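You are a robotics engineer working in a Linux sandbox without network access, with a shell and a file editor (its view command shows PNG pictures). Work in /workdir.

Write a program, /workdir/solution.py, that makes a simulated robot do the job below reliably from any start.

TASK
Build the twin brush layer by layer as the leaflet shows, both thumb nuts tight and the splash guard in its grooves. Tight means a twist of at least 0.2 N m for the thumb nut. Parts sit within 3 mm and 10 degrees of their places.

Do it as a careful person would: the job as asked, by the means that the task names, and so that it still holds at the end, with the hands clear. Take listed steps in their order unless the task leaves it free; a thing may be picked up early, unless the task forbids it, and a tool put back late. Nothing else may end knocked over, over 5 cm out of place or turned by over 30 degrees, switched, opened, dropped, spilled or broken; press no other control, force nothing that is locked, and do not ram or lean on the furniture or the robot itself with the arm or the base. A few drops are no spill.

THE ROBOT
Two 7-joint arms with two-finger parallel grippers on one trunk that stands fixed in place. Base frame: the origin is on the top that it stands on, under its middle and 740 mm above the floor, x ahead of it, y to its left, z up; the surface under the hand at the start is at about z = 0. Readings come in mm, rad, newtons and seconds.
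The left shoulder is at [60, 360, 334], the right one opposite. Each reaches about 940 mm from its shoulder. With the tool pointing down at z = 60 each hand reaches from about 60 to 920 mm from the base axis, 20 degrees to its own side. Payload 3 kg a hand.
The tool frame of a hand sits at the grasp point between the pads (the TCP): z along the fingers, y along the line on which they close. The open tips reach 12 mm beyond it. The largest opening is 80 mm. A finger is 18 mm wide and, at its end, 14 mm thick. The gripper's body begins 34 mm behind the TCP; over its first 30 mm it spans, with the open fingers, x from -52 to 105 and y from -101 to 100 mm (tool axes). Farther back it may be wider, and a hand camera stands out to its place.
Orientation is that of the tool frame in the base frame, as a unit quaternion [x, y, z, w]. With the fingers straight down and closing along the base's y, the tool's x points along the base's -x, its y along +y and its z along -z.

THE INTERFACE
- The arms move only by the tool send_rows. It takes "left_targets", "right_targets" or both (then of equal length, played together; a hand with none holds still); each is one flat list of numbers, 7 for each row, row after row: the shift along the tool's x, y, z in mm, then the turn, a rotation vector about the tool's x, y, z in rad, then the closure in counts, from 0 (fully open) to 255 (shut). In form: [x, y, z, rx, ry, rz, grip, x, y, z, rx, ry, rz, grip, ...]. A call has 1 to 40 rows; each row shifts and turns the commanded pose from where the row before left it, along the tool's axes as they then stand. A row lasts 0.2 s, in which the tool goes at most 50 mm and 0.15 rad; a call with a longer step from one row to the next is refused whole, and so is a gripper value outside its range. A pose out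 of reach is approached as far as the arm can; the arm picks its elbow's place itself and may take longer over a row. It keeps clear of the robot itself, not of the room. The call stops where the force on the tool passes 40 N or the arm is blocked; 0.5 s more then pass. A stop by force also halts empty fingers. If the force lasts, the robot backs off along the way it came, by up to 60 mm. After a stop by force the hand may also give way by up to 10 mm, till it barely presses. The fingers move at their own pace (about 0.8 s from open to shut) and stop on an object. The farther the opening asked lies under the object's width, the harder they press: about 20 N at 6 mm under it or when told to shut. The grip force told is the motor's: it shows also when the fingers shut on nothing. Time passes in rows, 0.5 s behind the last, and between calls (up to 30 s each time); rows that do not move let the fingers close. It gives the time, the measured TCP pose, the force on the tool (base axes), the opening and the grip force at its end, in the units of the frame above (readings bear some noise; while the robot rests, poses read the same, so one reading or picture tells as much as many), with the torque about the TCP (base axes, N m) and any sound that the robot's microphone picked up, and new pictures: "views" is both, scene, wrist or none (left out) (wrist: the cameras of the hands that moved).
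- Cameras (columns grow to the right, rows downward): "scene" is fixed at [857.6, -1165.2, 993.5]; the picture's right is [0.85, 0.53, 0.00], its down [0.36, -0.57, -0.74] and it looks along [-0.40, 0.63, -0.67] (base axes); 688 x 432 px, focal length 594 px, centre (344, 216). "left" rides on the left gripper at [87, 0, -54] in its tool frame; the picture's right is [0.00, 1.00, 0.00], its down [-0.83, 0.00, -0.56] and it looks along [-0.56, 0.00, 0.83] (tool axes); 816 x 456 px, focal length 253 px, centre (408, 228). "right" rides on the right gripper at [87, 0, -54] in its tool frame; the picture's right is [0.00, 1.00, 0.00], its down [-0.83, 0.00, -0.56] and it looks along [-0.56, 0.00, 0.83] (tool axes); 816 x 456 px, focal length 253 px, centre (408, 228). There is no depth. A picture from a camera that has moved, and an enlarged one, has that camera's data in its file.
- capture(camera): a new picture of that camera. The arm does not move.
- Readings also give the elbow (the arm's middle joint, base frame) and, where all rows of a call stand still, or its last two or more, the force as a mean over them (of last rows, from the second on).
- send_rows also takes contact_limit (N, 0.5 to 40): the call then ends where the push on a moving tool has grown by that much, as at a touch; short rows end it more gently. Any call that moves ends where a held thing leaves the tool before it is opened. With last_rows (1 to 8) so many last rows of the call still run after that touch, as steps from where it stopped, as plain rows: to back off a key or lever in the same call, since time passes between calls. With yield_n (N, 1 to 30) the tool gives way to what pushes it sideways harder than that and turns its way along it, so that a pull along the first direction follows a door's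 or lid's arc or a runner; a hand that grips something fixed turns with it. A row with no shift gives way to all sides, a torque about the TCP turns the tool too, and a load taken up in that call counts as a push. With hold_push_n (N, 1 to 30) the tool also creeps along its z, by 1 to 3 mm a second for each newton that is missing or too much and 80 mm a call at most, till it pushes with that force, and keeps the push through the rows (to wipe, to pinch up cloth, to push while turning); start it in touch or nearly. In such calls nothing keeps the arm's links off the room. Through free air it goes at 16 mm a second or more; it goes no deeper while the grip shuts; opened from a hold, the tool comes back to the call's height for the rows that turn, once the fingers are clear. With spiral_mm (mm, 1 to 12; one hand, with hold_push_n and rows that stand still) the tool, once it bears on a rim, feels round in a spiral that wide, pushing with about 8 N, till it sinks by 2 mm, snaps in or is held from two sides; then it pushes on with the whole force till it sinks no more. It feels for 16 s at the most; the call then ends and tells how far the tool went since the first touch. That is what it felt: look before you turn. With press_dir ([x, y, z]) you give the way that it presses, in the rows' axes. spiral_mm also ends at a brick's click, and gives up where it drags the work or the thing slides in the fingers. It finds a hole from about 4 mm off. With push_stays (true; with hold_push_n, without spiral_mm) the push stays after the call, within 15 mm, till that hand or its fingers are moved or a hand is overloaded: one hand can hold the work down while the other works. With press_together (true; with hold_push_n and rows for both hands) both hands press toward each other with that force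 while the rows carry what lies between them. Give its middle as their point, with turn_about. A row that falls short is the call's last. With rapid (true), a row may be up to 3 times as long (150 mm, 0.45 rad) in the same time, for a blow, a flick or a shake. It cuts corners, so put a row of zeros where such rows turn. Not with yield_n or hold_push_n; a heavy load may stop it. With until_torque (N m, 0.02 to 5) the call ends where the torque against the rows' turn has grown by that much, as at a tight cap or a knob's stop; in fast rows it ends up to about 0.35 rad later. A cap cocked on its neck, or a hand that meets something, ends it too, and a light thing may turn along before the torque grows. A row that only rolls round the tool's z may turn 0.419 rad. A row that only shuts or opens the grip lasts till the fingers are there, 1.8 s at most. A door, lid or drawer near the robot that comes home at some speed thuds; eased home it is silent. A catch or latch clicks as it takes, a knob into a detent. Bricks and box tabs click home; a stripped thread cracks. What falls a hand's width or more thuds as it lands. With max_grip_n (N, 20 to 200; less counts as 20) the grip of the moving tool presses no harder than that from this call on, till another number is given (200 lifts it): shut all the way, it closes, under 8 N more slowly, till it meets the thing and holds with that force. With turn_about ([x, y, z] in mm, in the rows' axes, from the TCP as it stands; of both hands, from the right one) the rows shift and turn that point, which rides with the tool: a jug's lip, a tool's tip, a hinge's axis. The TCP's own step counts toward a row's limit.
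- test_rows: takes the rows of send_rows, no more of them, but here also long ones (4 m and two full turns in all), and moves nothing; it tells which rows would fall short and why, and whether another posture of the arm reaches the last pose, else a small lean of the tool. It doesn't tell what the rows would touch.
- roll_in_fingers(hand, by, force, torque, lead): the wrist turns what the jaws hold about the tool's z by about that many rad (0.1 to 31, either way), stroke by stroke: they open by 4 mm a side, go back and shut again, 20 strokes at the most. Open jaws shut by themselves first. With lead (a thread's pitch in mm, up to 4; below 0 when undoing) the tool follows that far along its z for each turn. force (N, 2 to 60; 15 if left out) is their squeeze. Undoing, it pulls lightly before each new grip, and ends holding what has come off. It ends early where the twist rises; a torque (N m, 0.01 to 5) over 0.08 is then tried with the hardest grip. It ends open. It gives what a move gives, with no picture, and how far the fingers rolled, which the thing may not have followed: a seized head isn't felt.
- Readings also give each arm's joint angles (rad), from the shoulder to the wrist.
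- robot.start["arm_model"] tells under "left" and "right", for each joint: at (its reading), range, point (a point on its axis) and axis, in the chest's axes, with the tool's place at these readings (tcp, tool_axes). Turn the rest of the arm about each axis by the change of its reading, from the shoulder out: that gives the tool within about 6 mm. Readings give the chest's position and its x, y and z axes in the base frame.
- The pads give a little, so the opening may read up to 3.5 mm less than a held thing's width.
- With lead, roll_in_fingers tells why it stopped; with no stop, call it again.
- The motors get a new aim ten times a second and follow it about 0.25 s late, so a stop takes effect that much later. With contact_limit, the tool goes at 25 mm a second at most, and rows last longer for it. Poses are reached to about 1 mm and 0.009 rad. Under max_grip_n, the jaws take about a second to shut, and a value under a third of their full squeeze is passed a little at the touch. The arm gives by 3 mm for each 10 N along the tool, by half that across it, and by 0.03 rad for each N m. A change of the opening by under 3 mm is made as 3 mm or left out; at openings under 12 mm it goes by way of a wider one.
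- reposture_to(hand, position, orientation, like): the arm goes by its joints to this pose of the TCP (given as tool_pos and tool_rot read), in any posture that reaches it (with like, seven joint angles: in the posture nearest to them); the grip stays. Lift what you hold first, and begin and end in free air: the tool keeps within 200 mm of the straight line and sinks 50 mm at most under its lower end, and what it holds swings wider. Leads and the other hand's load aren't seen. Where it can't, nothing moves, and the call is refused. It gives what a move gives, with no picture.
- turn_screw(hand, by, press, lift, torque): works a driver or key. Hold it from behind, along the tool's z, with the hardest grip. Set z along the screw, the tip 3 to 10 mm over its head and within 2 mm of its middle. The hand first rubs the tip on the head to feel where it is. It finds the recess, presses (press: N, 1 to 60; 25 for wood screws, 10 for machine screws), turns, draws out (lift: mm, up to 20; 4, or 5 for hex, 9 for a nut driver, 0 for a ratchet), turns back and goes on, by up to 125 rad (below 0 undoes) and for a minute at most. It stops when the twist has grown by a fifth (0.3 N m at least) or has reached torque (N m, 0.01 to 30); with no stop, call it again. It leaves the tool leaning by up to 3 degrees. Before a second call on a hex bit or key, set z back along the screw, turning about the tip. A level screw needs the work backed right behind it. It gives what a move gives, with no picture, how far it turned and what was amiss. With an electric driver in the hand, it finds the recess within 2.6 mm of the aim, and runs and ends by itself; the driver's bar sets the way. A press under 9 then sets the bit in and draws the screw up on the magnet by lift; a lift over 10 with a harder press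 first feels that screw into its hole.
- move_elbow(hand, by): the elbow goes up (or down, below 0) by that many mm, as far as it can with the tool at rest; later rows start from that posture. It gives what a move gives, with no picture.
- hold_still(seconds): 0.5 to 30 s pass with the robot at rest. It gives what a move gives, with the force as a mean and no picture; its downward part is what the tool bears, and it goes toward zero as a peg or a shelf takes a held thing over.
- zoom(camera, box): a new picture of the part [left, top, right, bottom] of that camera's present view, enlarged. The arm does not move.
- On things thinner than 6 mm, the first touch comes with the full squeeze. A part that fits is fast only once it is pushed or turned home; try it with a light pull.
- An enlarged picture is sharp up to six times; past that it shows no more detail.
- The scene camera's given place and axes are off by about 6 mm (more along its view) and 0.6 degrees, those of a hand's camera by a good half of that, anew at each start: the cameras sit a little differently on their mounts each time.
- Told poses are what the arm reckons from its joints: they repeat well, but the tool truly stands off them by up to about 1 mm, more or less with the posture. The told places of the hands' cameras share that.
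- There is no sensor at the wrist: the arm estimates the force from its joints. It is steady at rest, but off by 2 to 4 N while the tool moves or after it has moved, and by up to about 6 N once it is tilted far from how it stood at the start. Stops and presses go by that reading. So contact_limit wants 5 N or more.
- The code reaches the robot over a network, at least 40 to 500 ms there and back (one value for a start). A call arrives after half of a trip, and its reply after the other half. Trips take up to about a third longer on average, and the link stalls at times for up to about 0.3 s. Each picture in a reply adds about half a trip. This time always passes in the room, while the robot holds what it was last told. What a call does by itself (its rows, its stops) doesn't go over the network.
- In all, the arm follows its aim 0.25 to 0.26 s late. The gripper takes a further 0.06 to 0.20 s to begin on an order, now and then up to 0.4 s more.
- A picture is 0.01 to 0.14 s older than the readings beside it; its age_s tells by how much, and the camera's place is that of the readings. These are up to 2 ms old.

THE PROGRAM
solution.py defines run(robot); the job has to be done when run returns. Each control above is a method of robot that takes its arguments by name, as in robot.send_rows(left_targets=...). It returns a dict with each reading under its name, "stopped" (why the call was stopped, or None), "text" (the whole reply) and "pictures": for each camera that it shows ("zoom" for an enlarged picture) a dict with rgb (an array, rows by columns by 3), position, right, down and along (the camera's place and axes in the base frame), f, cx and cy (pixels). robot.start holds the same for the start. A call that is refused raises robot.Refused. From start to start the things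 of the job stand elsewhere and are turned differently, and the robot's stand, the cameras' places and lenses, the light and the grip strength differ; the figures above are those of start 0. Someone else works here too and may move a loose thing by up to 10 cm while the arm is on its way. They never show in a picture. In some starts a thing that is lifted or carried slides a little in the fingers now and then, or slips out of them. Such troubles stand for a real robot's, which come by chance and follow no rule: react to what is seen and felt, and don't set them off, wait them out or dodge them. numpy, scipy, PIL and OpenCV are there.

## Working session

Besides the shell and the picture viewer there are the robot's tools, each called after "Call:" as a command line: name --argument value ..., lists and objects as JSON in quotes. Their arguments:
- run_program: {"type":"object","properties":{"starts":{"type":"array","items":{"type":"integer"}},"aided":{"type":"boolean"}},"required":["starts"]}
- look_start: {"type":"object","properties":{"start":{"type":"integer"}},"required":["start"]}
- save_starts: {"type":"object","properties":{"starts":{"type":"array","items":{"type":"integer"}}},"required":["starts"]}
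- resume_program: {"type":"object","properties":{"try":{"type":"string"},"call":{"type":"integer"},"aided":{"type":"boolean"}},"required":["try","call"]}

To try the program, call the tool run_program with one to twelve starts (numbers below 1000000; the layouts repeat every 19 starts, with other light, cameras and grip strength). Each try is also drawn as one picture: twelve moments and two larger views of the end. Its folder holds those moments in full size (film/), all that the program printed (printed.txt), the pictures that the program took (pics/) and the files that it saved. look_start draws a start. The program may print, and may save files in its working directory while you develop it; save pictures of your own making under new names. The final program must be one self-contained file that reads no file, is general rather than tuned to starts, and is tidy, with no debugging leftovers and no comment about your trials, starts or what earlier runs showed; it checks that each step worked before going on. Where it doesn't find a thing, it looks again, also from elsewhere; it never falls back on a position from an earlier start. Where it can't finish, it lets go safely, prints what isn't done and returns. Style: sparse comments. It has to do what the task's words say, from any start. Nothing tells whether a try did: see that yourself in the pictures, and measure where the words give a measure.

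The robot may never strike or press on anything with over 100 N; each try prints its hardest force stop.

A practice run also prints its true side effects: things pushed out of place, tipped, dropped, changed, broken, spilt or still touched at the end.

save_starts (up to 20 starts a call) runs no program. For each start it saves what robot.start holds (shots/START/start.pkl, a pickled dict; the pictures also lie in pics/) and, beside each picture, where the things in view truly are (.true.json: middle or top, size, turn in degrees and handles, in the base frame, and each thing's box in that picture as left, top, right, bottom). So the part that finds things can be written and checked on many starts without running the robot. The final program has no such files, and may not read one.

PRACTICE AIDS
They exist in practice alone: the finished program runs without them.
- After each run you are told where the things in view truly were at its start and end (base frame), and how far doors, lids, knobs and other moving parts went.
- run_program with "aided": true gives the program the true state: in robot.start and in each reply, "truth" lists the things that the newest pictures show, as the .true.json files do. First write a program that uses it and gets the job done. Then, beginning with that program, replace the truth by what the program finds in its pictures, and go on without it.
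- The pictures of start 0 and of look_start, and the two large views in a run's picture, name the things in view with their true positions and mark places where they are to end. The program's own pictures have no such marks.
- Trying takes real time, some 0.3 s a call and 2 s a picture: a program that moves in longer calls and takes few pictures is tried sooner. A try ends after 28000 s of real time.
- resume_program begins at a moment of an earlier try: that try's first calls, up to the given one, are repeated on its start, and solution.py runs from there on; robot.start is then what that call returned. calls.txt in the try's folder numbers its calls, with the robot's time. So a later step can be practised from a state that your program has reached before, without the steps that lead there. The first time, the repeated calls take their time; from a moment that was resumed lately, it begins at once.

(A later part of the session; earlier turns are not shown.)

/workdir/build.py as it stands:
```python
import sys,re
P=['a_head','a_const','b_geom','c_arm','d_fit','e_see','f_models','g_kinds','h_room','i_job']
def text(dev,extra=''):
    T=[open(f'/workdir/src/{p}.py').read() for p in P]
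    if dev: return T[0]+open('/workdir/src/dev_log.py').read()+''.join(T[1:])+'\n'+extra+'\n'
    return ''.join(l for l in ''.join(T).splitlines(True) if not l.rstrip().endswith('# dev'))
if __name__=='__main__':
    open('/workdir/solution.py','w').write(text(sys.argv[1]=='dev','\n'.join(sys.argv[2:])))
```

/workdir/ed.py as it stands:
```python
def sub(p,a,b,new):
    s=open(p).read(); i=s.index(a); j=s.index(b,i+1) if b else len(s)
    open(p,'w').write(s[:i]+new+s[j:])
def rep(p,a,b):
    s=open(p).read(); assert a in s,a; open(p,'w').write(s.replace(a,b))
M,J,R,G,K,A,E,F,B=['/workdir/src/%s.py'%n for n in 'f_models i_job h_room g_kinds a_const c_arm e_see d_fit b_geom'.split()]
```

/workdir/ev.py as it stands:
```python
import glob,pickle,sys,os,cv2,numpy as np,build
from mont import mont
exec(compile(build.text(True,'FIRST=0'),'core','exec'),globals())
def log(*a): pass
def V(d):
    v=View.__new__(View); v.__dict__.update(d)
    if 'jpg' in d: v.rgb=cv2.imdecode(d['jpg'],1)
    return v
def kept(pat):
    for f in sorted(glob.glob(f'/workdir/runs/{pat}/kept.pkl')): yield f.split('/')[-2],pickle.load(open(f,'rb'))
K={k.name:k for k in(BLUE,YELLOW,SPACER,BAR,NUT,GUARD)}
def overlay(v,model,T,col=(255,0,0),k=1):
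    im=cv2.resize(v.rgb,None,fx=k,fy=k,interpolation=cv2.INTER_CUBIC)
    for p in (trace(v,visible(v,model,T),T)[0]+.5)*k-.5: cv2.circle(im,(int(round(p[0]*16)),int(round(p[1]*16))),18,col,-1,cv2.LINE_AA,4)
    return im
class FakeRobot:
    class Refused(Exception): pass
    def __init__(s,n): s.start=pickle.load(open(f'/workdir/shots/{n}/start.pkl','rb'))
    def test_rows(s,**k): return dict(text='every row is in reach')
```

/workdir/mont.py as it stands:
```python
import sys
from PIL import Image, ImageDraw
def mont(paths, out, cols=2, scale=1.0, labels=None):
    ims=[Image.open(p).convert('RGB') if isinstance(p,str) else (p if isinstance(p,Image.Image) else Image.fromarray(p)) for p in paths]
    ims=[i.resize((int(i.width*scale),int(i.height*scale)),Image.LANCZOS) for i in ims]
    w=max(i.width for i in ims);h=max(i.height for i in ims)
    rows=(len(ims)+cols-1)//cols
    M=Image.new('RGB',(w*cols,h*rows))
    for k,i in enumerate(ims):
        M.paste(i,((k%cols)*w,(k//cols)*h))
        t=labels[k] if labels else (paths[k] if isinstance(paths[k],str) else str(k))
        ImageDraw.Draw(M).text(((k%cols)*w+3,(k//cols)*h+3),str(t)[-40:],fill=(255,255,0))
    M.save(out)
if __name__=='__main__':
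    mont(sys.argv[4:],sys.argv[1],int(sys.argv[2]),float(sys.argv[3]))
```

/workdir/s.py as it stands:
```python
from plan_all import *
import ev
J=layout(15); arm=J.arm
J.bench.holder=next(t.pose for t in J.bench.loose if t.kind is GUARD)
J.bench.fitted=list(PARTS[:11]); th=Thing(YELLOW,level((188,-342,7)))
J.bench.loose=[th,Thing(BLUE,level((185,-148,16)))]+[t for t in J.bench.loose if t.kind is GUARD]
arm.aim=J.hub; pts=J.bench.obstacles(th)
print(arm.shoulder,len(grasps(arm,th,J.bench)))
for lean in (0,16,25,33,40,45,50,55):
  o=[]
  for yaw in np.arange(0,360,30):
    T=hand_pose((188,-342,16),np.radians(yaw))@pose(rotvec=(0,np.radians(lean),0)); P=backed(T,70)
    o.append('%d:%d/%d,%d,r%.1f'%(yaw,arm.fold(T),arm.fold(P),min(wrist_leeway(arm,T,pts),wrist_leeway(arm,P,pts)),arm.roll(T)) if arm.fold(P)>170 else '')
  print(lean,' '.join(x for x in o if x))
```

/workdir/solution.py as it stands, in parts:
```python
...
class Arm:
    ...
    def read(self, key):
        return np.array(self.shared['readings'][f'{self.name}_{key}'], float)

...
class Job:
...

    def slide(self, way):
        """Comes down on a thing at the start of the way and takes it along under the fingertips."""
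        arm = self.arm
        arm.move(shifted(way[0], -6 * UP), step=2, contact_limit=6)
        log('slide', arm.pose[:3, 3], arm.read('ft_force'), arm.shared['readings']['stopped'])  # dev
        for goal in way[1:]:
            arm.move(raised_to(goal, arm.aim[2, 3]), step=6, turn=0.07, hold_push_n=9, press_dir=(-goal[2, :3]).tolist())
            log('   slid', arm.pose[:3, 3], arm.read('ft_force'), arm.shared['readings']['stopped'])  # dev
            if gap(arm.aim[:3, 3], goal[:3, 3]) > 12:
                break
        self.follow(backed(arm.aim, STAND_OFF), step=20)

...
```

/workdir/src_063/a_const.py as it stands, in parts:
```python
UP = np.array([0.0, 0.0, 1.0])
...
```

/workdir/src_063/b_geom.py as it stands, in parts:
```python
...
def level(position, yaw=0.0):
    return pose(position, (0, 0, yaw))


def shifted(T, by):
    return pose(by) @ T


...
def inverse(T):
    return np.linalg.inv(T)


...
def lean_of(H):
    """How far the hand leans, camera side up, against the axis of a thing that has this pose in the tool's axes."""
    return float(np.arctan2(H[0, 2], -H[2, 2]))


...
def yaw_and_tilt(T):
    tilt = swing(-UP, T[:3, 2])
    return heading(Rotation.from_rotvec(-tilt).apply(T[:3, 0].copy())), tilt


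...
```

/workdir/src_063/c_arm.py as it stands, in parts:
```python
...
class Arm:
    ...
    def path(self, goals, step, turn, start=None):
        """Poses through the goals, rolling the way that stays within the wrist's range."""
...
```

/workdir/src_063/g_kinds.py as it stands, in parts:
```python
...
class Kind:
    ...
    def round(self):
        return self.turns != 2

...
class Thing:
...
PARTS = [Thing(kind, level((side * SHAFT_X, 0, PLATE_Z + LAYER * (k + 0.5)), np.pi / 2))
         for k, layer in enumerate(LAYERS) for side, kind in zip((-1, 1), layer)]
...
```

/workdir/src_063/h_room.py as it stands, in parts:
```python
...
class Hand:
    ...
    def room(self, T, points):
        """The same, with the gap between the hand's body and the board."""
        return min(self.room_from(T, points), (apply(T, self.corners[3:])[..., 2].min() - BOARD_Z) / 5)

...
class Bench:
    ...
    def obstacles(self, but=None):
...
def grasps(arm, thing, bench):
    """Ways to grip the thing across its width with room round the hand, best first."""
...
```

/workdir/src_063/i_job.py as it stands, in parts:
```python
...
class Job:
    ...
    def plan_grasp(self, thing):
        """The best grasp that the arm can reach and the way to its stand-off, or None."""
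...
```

```bash
cd /workdir && cat > x/sq0.py <<'E'
import sys; sys.path.insert(0,'/workdir')
from ev import *
for k,part in enumerate(PARTS[:14]):
    J=Job(FakeRobot(72)); b=J.bench; b.base=level((427.8,-251,0),-np.pi/4); b.fitted=list(PARTS[:k]); b.holder=level((283,35,59),-np.pi/4); J.arm.aim=J.hub
    t=Thing(part.kind,b.base@shifted(part.pose,2*UP)); g=grasps(J.arm,t,b); p=J.plan_grasp(t)
    print(k,part.kind.name,part.place,len(g),p and (round(np.degrees(lean_of(inverse(p[0].pose)@t.pose))),round(np.degrees(yaw_and_tilt(inverse(b.base)@p[0].pose)[0])),round(p[0].hand.room(p[0].pose,b.obstacles()),1)))
E
python3 x/sq0.py; for r in 063_start86:74 063_start80:46 ; do d=${r%%:*}; z=${r##*:}; echo $d; grep -A14 -E "STEP yellow ring \[ ?26\. +0\. +$z\.\]" runs/$d/log.txt | cut -c1-150; done; echo; grep -A14 -E "STEP yellow ring \[ 26\. +0\. +102\.\]" runs/035_start51/log.txt | cut -c1-150;  grep -A14 -E "STEP yellow ring \[26\. +0\. +74\.\]" runs/035_start42/log.txt | cut -c1-150
```

```text
0 blue ring [-26.   0.  32.] 0 None
1 spacer [26.  0. 32.] 0 None
2 spacer [-26.   0.  46.] 0 None
3 yellow ring [26.  0. 46.] 0 None
4 blue ring [-26.   0.  60.] 25 (55, -22, np.float64(2.0))
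5 spacer [26.  0. 60.] 25 (55, -158, np.float64(1.6))
6 spacer [-26.   0.  74.] 34 (50, -45, np.float64(1.6))
7 yellow ring [26.  0. 74.] 40 (55, -158, np.float64(2.5))
8 blue ring [-26.   0.  88.] 30 (55, -22, np.float64(2.6))
9 spacer [26.  0. 88.] 28 (50, -158, np.float64(1.6))
10 spacer [-26.   0. 102.] 72 (33, -68, np.float64(1.3))
11 yellow ring [ 26.   0. 102.] 76 (45, -135, np.float64(2.1))
12 blue ring [-26.   0. 116.] 205 (0, -22, np.float64(3.3))
13 spacer [ 26.   0. 116.] 141 (0, -34, np.float64(1.6))
063_start86
STATE 7 STEP yellow ring [26.  0. 74.] call 224 t 339.20
examine yellow ring 0.81 [567.4 -291.1 17.9] 0.00
grasp [567.4 -291.1 24.9] roll -102.11 tilt 0.00 rel 0.00 fold 436.11 room 5.00
gripped 56.30 [38.7]
in hand yellow ring 0.68 [-1.2 0.0 8.5] change [-0.7 0.0 1.3] [-0.7 0.2 -0.6]
   stage 160.90 [-0.1 0.1 160.9] [0.3 -0.3 -0.0] [0.4 0.4 -0.3] True
   stage 156.90 [0.3 -0.0 156.6] [0.0 0.2 -0.0] [0.4 1.4 0.0] True
   stage 140.80 [-0.6 -0.5 141.1] [0.0 0.2 -0.0] [0.2 1.3 1.0] True
   stage 133.80 [-0.0 0.5 133.9] [0.0 0.2 -0.0] [-0.6 1.4 -0.1] True
   stage 129.80 [-0.7 0.4 130.2] [-0.3 -0.5 -0.0] [0.1 1.8 0.3] True
   stage 108.00 [0.2 0.3 107.8] [0.1 0.1 0.1] [-0.2 1.9 0.5] True
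on base yellow ring 0.63 [-0.9 0.6 1.5]
base 3 0.74 [-0.2 0.1] -45.14
STATE 8 STEP blue ring [-26.   0.  88.] call 248 t 371.30
examine blue ring 0.82 [319.4 -472.6 7.8] 0.00
063_start80
STATE 3 STEP yellow ring [26.  0. 46.] call 135 t 196.90
examine yellow ring 0.79 [544.1 -473.1 16.9] 0.00
grasp [544.1 -473.1 23.9] roll 53.38 tilt 0.00 rel 0.00 fold 422.11 room 5.00
gripped 56.40 [41.5]
in hand yellow ring 0.69 [0.5 0.0 8.3] change [1.2 0.0 0.4] [-0.5 0.4 -0.6]
   stage 160.90 [0.2 -0.1 160.8] [0.0 0.0 0.0] [1.2 -0.9 -0.3] True
   stage 156.90 [0.6 -0.1 157.0] [0.0 0.0 0.0] [-0.1 -2.3 -0.7] True
   stage 140.80 [-0.7 0.2 140.5] [0.0 0.0 0.1] [0.2 -1.9 -0.1] True
   stage 133.80 [0.2 0.0 133.7] [0.0 0.0 0.0] [-0.7 0.1 -0.8] True
   stage 129.80 [0.2 -0.1 130.6] [0.0 0.0 0.1] [-0.1 -0.9 -0.2] True
   stage 108.00 [0.2 -0.2 107.3] [0.1 -0.5 0.0] [0.9 -0.4 -0.2] True
on base yellow ring 0.58 [0.1 -1.4 2.2]
base 3 0.75 [0.3 -0.2] -44.84
STATE 4 STEP blue ring [-26.   0.  60.] call 159 t 228.30
examine blue ring 0.58 [327.9 95.2 15.8] 21.77

STATE 11 STEP yellow ring [ 26.   0. 102.] call 352 t 427.90
examine yellow ring 0.68 [248.1 -206.2 17.4] 0.00
grasp [248.1 -206.2 27.0] roll -5.48 tilt 25.00 rel 25.00 fold 249.27 room 5.00
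gripped 56.30 [27.2]
in hand yellow ring 0.76 [-3.6 0.1 9.3] change [0.1 0.1 0.4] [-0.4 0.3 -0.4]
   stage 160.90 [0.6 -0.3 160.0] [-0.1 0.1 -0.1] [0.2 -1.5 0.5] True
   stage 156.90 [-0.1 -0.5 157.7] [0.1 -0.3 -0.0] [2.8 -2.2 0.3] True
   stage 140.80 [-0.1 0.6 140.4] [-0.1 0.2 -0.1] [0.6 -2.5 1.4] True
   stage 133.80 [0.0 -0.1 133.3] [0.0 -0.3 -0.1] [1.1 -0.9 0.6] True
   stage 129.80 [0.1 -0.0 130.3] [0.0 0.3 -0.1] [0.9 -2.2 2.0] True
   stage 104.00 [-0.5 0.1 103.9] [0.0 0.1 -0.0] [-2.1 -2.3 1.6] True
on base yellow ring 0.53 [-2.0 0.7 3.7]
on base yellow ring 0.69 [0.0 -0.4 0.6]
base 3 0.78 [0.2 -0.2] -44.67
STATE 12 STEP blue ring [-26.   0. 116.] call 379 t 461.50
STATE 7 STEP yellow ring [26.  0. 74.] call 221 t 326.60
examine yellow ring 0.84 [545.9 -474.8 16.0] 0.00
grasp [545.9 -474.8 23.0] roll 58.30 tilt 0.00 rel -0.00 fold 424.11 room 5.00
gripped 56.70 [36.8]
in hand yellow ring 0.72 [0.1 -0.1 7.2] change [-0.4 -0.1 0.0] [-0.3 0.3 -0.6]
   stage 160.90 [-0.5 -0.5 160.2] [0.1 0.2 0.1] [1.5 -1.4 1.1] True
   stage 156.90 [-0.4 -0.4 157.3] [0.1 0.2 0.1] [1.7 -1.7 1.5] True
   stage 140.80 [0.5 -0.2 140.3] [0.2 -0.2 -0.4] [2.4 -2.4 1.5] True
   stage 133.80 [0.0 0.2 134.0] [0.1 -0.3 0.1] [1.6 -1.6 1.0] True
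   stage 129.80 [-0.4 -0.1 129.7] [-0.0 0.3 0.1] [0.5 -1.3 0.6] True
   stage 108.00 [0.2 -0.5 108.0] [-0.1 0.2 0.1] [1.5 -6.1 2.1] True
on base yellow ring 0.63 [0.3 -1.3 1.2]
base 3 0.82 [0.7 -0.1] -45.18
STATE 8 STEP blue ring [-26.   0.  88.] call 245 t 359.40
examine blue ring 0.78 [203.0 -192.2 15.4] 0.00
```

```bash
cd /workdir && python3 build.py final && diff runs/058_start72/solution.py solution.py; python3 -m pyflakes solution.py 2>/dev/null; python3 -c "import ast;ast.parse(open('/workdir/solution.py').read())"; grep -n -E "log\(|keep\(|state\(|dump\(|open\(|# dev|truth" solution.py; awk 'length>135' solution.py | wc -l; md5sum solution.py
```

```text
19a20,21
> CAMERA_EDGE = np.array([(113.0, y, -50.0) for y in (-24, 0, 24)])
> FOOT_RADIUS = 87.0  # of the room that the arm leaves round its own foot
858a861,864
>     def body_gap(self, T, points):
>         """The gap in mm between all but the fingers and the board or the points."""
>         return min(self.gaps(T, points)[3:].min(), apply(T, self.corners[3:])[..., 2].min() - BOARD_Z)
> 
934c940
<     def way_into_open(self, thing):
---
>     def way_into_open(self, thing, shoulder):
936c942
<         points = self.obstacles(but=thing)
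---
>         points = np.vstack([self.obstacles(but=thing), shoulder + ring_points(FOOT_RADIUS, 0, 60)])
937a944
>         floor = min(self.ground(thing.place), BOARD_Z)
941c948
<             off_level = abs(self.ground(places[-1], thing.kind.half[0]) - BOARD_Z)
---
>             off_level = abs(self.ground(places[-1], thing.kind.half[0]) - floor)
978c985,986
<     return all(arm.suits(P) and wrist_leeway(arm, P, points) > 8 for P in (T, backed(T, STAND_OFF)))
---
>     camera_clear = all(gap(point, arm.shoulder) > FOOT_RADIUS for point in apply(T, CAMERA_EDGE))
>     return camera_clear and all(arm.suits(P) and wrist_leeway(arm, P, points) > 8 for P in (T, backed(T, STAND_OFF)))
1433,1434c1441,1442
<     def roomiest(self, thing, ways):
<         """Of these ways for the hand at a thing, the one that keeps best clear of tall things."""
---
>     def roomy_ways(self, thing, ways):
>         """Of these ways for the hand at a thing, those that keep clear of tall things, best first."""
1443,1444c1451,1452
<         way = max(ways, key=worth)
<         if worth(way) < 0.7:
---
>         ranked = sorted(zip(map(worth, ways), ways), key=lambda option: -option[0])
>         if not ranked or ranked[0][0] < 0.7:
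1446c1454
<         return way
---
>         return [way for value, way in ranked if value >= 0.7]
1453c1461
<             arm.move(raised_to(goal, arm.aim[2, 3]), step=6, turn=0.07, hold_push_n=9)
---
>             arm.move(raised_to(goal, arm.aim[2, 3]), step=6, turn=0.07, hold_push_n=9, press_dir=(-goal[2, :3]).tolist())
1458,1465c1466,1477
<     def draw_out(self, thing):
<         """Slides a thing into the open."""
<         def plan():
<             shift = self.bench.way_into_open(thing)
<             top = thing.place + thing.kind.half[2] * UP
<             starts = [backed(hand_pose(top + 9 * abs(lean) * UP, yaw) @ pose(rotvec=(0, lean, 0)), FINGER_REACH)
<                       for yaw in np.arange(0, 2 * np.pi, np.pi / 8) for lean in (0, 0.3, 0.5, 0.7, -0.3)]
<             return shift, self.roomiest(thing, [[T, shifted(T, shift)] for T in starts])
---
>     def plan_draw_out(self, thing):
>         """The way of the fingertips that takes a thing into the open."""
>         hand, points = Hand(self.arm.width), self.bench.obstacles(but=thing)
>         shift, top = self.bench.way_into_open(thing, self.arm.shoulder), thing.place + thing.kind.half[2] * UP
>         starts = [backed(hand_pose(top + 9 * abs(lean) * UP, yaw) @ pose(rotvec=(0, lean, 0)), FINGER_REACH)
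>                   for yaw in np.arange(0, 2 * np.pi, np.pi / 8) for lean in (0, 0.3, 0.5, 0.7, 0.8, 0.9, 1.0, -0.3)]
>         ways = [[T, shifted(T, shift)] for T in starts]
>         ways = [way for way in ways if all(hand.body_gap(T, points) > 1.5 for T in way)]
>         for way in self.roomy_ways(thing, ways)[:12]:
>             if self.route(backed(way[0], STAND_OFF), *way):
>                 return way
>         raise Trouble(f'the {self.arm.name} arm does not reach the {thing.kind.name}')
1466a1479
>     def draw_out(self, thing):
1468c1481
<         self.travel(backed(plan()[1][0], STAND_OFF))
---
>         self.travel(backed(self.plan_draw_out(thing)[0], STAND_OFF))
1471,1475c1484,1488
<         shift, way = plan()
<         self.travel(backed(way[0], STAND_OFF))
<         self.follow(backed(way[0], 30), shifted(way[0], 10 * UP), step=20)
<         self.slide(way)
<         thing.pose = self.bench.resting(thing.kind, thing.place + shift)
---
>         start, end = self.plan_draw_out(thing)
>         self.travel(backed(start, STAND_OFF))
>         self.follow(backed(start, 30), shifted(start, 10 * UP), step=20)
>         self.slide([start, end])
>         thing.pose = self.bench.resting(thing.kind, thing.place + (end - start)[:3, 3])
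1499,1500c1512,1513
<         way = self.roomiest(guard, [[ledge @ hand_pose((x, y, z + FINGER_REACH), yaw + by) for x, y, by in stations]
<                                     for yaw in np.arange(0, 2 * np.pi, np.pi / 6)])
---
>         way = self.roomy_ways(guard, [[ledge @ hand_pose((x, y, z + FINGER_REACH), yaw + by) for x, y, by in stations]
>                                       for yaw in np.arange(0, 2 * np.pi, np.pi / 6)])[0]
1509c1522
<         hand = moved_to(inverse(ledge) @ self.roomiest(guard, ways)[0], 0)
---
>         hand = moved_to(inverse(ledge) @ self.roomy_ways(guard, ways)[0][0], 0)
527:        self.r, self.g, self.b = np.log(rgb + 6).transpose(2, 0, 1)
940:    def way_into_open(self, thing, shoulder):
949:            return np.log(walls.query(places[:, :2])[0] + 1).sum() - 0.1 * off_level
1054:                found.append(Grasp(T, hand, final, 2.5 * np.log(min(room, 3.0)) - awkward - strain - tried))
1469:        shift, top = self.bench.way_into_open(thing, self.arm.shoulder), thing.place + thing.kind.half[2] * UP
0
d0b1aeb5a1ff992e2f640141f49f8ca7  solution.py
```

```bash
cd /workdir && cp solution.py final_064.py && cat x/g5.py; python3 resume.py 063_start81 list x | head -4; ls -t runs | head -3; ls -d runs/0[45]*_start* | sed 's/_start.*//' | uniq -c | tr '\n' ' '
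```

```text
def run(robot):
    J = restore(robot); robot = J.robot; arm = J.arm
    def truth():
        kit = lambda t: apply(inverse(J.bench.base), t['centre'])
        return [(_fmt(kit(t)), t['tilt']) for t in robot.capture(camera='right')['truth'] if 'spacer' in t['name'] and 30 < np.hypot(*kit(t)[:2]) < 170]
    def again():
        J.travel(J.hub); J.measure_base(); J.survey(SPACER)
        t = min((t for t in J.bench.loose if t.kind is SPACER), key=lambda t: gap(t.place, J.bench.base[:3, 3]) + 100 * J.bench.doubt(SPACER, t.place))
        if not J.take(t).final: J.take(J.put_down())
    try:
        J.persist(lambda: J.fetch(SPACER), lambda: (J.survey(SPACER), J.fetch(SPACER)))
        for x, y in ((-10, 52), (27, 54), (58, -32), (64, 18), (0, 88), (-92, 10)):
            J.travel(J.tool_for(level((x, y, 190))) if arm.suits(J.tool_for(level((x, y, 190)))) else J.tool_for(level((x, y, 190), np.pi)))
            arm.move(shifted(arm.aim, -35 * UP))
            J.held = None; arm.grip(50); J.rise()
            log('DROP', x, y, truth(), 'call', robot.calls)
            def first(): raise Trouble('dropped')
            try: J.persist(first, again, 4)
            except Trouble:
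                log('FAILED', truth()); J.let_go(); J.bench.misses += [J.bench.base @ level((x, y, 30))] * 3; J.fetch(SPACER)
    except Trouble as t:
        print('gave up', t)
    finally:
        dump()
    J.finish()
0 47 STEP blue ring [-26.   0.  32.]
1 74 STEP spacer [26.  0. 32.]
2 98 STEP spacer [-26.   0.  46.]
3 122 STEP yellow ring [26.  0. 46.]
063_start86
063_start79
063_start81
      1 runs/040       1 runs/041       1 runs/042       1 runs/043       1 runs/044       1 runs/045       1 runs/046       1 runs/047       1 runs/048       1 runs/049       4 runs/050       1 runs/051      12 runs/052       1 runs/053       1 runs/054       1 runs/055       1 runs/056       1 runs/057      12 runs/058 
```

```bash
cd /workdir && cat x/g3.py; grep -l "fallen guard" runs/*/log.txt | tail -8; grep -E "fallen guard|slid|pinned|DROP" $(grep -l "fallen guard" runs/*/log.txt | tail -2) | cut -c1-170 | head -40
```

```text
def run(robot):
    J = restore(robot); robot = J.robot; arm = J.arm
    J.persist(lambda: J.fetch(GUARD), lambda: (J.survey(GUARD), J.fetch(GUARD)))
    ledge = J.bench.ledge(Thing(GUARD, J.bench.holder))
    flip = level((0, 0, 0), np.pi * ((arm.pose @ J.held.pose)[:3, 1] @ ledge[:3, 1] < 0))
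    T = ledge @ pose((0, 8, 3), (-0.5, 0, 0)) @ pose(50 * UP) @ flip @ inverse(J.held.pose)
    arm.move(shifted(T, 60 * UP), T, step=15)
    J.held = None; arm.grip(80); arm.move(shifted(T, 100 * UP))
    print([(t['centre'], t['yaw'], t['tilt']) for t in robot.capture(camera='right')['truth'] if 'guard' in t['name']], robot.calls)
    dump()
runs/040_start40/log.txt
runs/042_start40/log.txt
runs/043_start40/log.txt
runs/048_start40/log.txt
runs/049_start40/log.txt
runs/048_start40/log.txt:DROP 0 6 31 [-236.3 95.5 172.1] [([330.0, -72.0, 18.0], -33.0, 91)] call 13
runs/048_start40/log.txt:fallen guard [-110.0 32.2 8.8] 12.27 5.31
runs/048_start40/log.txt:fallen guard [-4.0 50.5 1.9] 0.02 0.07
runs/048_start40/log.txt:pinned -0.17 [1.3 16.8 5.8]
runs/048_start40/log.txt:DROP 1 13 31 [-165.7 83.2 169.0] [([377.0, -27.0, 11.0], -50.0, 90)] call 84
runs/048_start40/log.txt:fallen guard [-111.6 -33.2 1.8] -4.73 0.35
runs/048_start40/log.txt:fallen guard [-1.1 54.4 2.3] 0.13 0.09
runs/048_start40/log.txt:pinned -1.04 [-1.7 14.5 4.7]
runs/048_start40/log.txt:fallen guard [-0.4 49.8 1.8] 0.07 0.12
runs/048_start40/log.txt:pinned -0.35 [-0.5 14.1 8.1]
runs/048_start40/log.txt:DROP 2 6 31 [-235.3 84.5 171.4] [([306.0, -6.0, 59.0], -46.0, 179)] call 193
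runs/048_start40/log.txt:DROP 3 8 27 [-173.9 82.1 170.1] [([344.0, -117.0, 11.0], -49.0, 90)] call 232
runs/048_start40/log.txt:fallen guard [-151.7 54.5 2.2] -4.14 0.41
runs/048_start40/log.txt:fallen guard [-0.3 55.1 1.9] -0.22 0.13
runs/048_start40/log.txt:pinned -0.87 [-0.2 15.6 2.3]
runs/048_start40/log.txt:DROP 4 22 31 [-78.9 81.9 163.5] [([424.0, -120.0, 59.0], -45.0, 169)] call 329
runs/048_start40/log.txt:fallen guard [-207.7 -41.3 1.5] -0.75 1.65
runs/048_start40/log.txt:fallen guard [-209.3 -41.8 1.1] -0.63 0.30
runs/048_start40/log.txt:fallen guard [-209.3 -41.6 0.9] -0.66 0.17
runs/049_start40/log.txt:DROP 0 18 31 [-118.3 86.3 166.3] [([398.0, -96.0, 59.0], -46.0, 0)] call 13
runs/049_start40/log.txt:DROP 1 0 14 [-121.7 88.6 173.5] [([342.0, -114.0, 11.0], -45.0, 90)] call 67
runs/049_start40/log.txt:fallen guard [-148.8 53.5 1.2] -0.57 0.47
runs/049_start40/log.txt:fallen guard [-1.1 64.9 2.2] 0.07 0.44
runs/049_start40/log.txt:pinned -1.24 [-1.4 16.5 3.4]
runs/049_start40/log.txt:fallen guard [0.2 56.0 2.0] -0.21 0.82
runs/049_start40/log.txt:pinned -1.62 [0.7 11.8 5.7]
runs/049_start40/log.txt:DROP 2 1 31 [-285.4 82.6 174.4] [([268.0, 33.0, 59.0], -47.0, 0)] call 175
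runs/049_start40/log.txt:DROP 3 10 32 [-205.9 79.8 169.7] [([332.0, -92.0, 11.0], -47.0, 90)] call 214
runs/049_start40/log.txt:fallen guard [-125.4 44.6 1.7] -1.99 0.26
runs/049_start40/log.txt:fallen guard [1.0 65.9 2.0] 0.37 0.63
runs/049_start40/log.txt:pinned -2.16 [-2.0 8.3 3.0]
runs/049_start40/log.txt:DROP 4 9 31 [-206.2 85.4 170.3] [([311.0, -77.0, 11.0], -37.0, 90)] call 285
runs/049_start40/log.txt:fallen guard [-100.2 49.6 1.2] 7.85 0.07
runs/049_start40/log.txt:fallen guard [2.1 65.9 2.1] 0.47 0.27
runs/049_start40/log.txt:pinned -1.87 [0.6 7.9 4.3]
runs/049_start40/log.txt:DROP 5 12 31 [-177.8 87.7 169.2] [([321.0, -82.0, 11.0], -46.0, 90)] call 359
runs/049_start40/log.txt:fallen guard [-111.0 46.3 0.8] -0.81 0.60
runs/049_start40/log.txt:fallen guard [1.4 64.2 2.3] -0.40 0.23
runs/049_start40/log.txt:pinned -2.75 [-1.1 12.1 4.4]
runs/049_start40/log.txt:fallen guard [1.4 56.7 1.8] -0.13 0.71
```

```bash
cd /workdir && python3 - <<'E'
from ed import *
rep(J,"    def slide(self, way):","    def slide(self, way, **options):")
rep(J,"hold_push_n=9, press_dir=(-goal[2, :3]).tolist())","hold_push_n=9, **options)")
rep(J,"self.slide([start, end])","self.slide([start, end], press_dir=(-start[2, :3]).tolist())")
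E
python3 build.py final && rm final_064.py && mkdir -p src_064 && cp src/*.py src_064/ && grep -n -B1 -A9 "def slide" solution.py && grep -n "press_dir" solution.py && python3 -c "import solution" && md5sum solution.py
```

```text
1455-
1456:    def slide(self, way, **options):
1457-        """Comes down on a thing at the start of the way and takes it along under the fingertips."""
1458-        arm = self.arm
1459-        arm.move(shifted(way[0], -6 * UP), step=2, contact_limit=6)
1460-        for goal in way[1:]:
1461-            arm.move(raised_to(goal, arm.aim[2, 3]), step=6, turn=0.07, hold_push_n=9, **options)
1462-            if gap(arm.aim[:3, 3], goal[:3, 3]) > 12:
1463-                break
1464-        self.follow(backed(arm.aim, STAND_OFF), step=20)
1465-
1487:        self.slide([start, end], press_dir=(-start[2, :3]).tolist())
c100b26a1c0874695bf26312638fa1ad  solution.py
```

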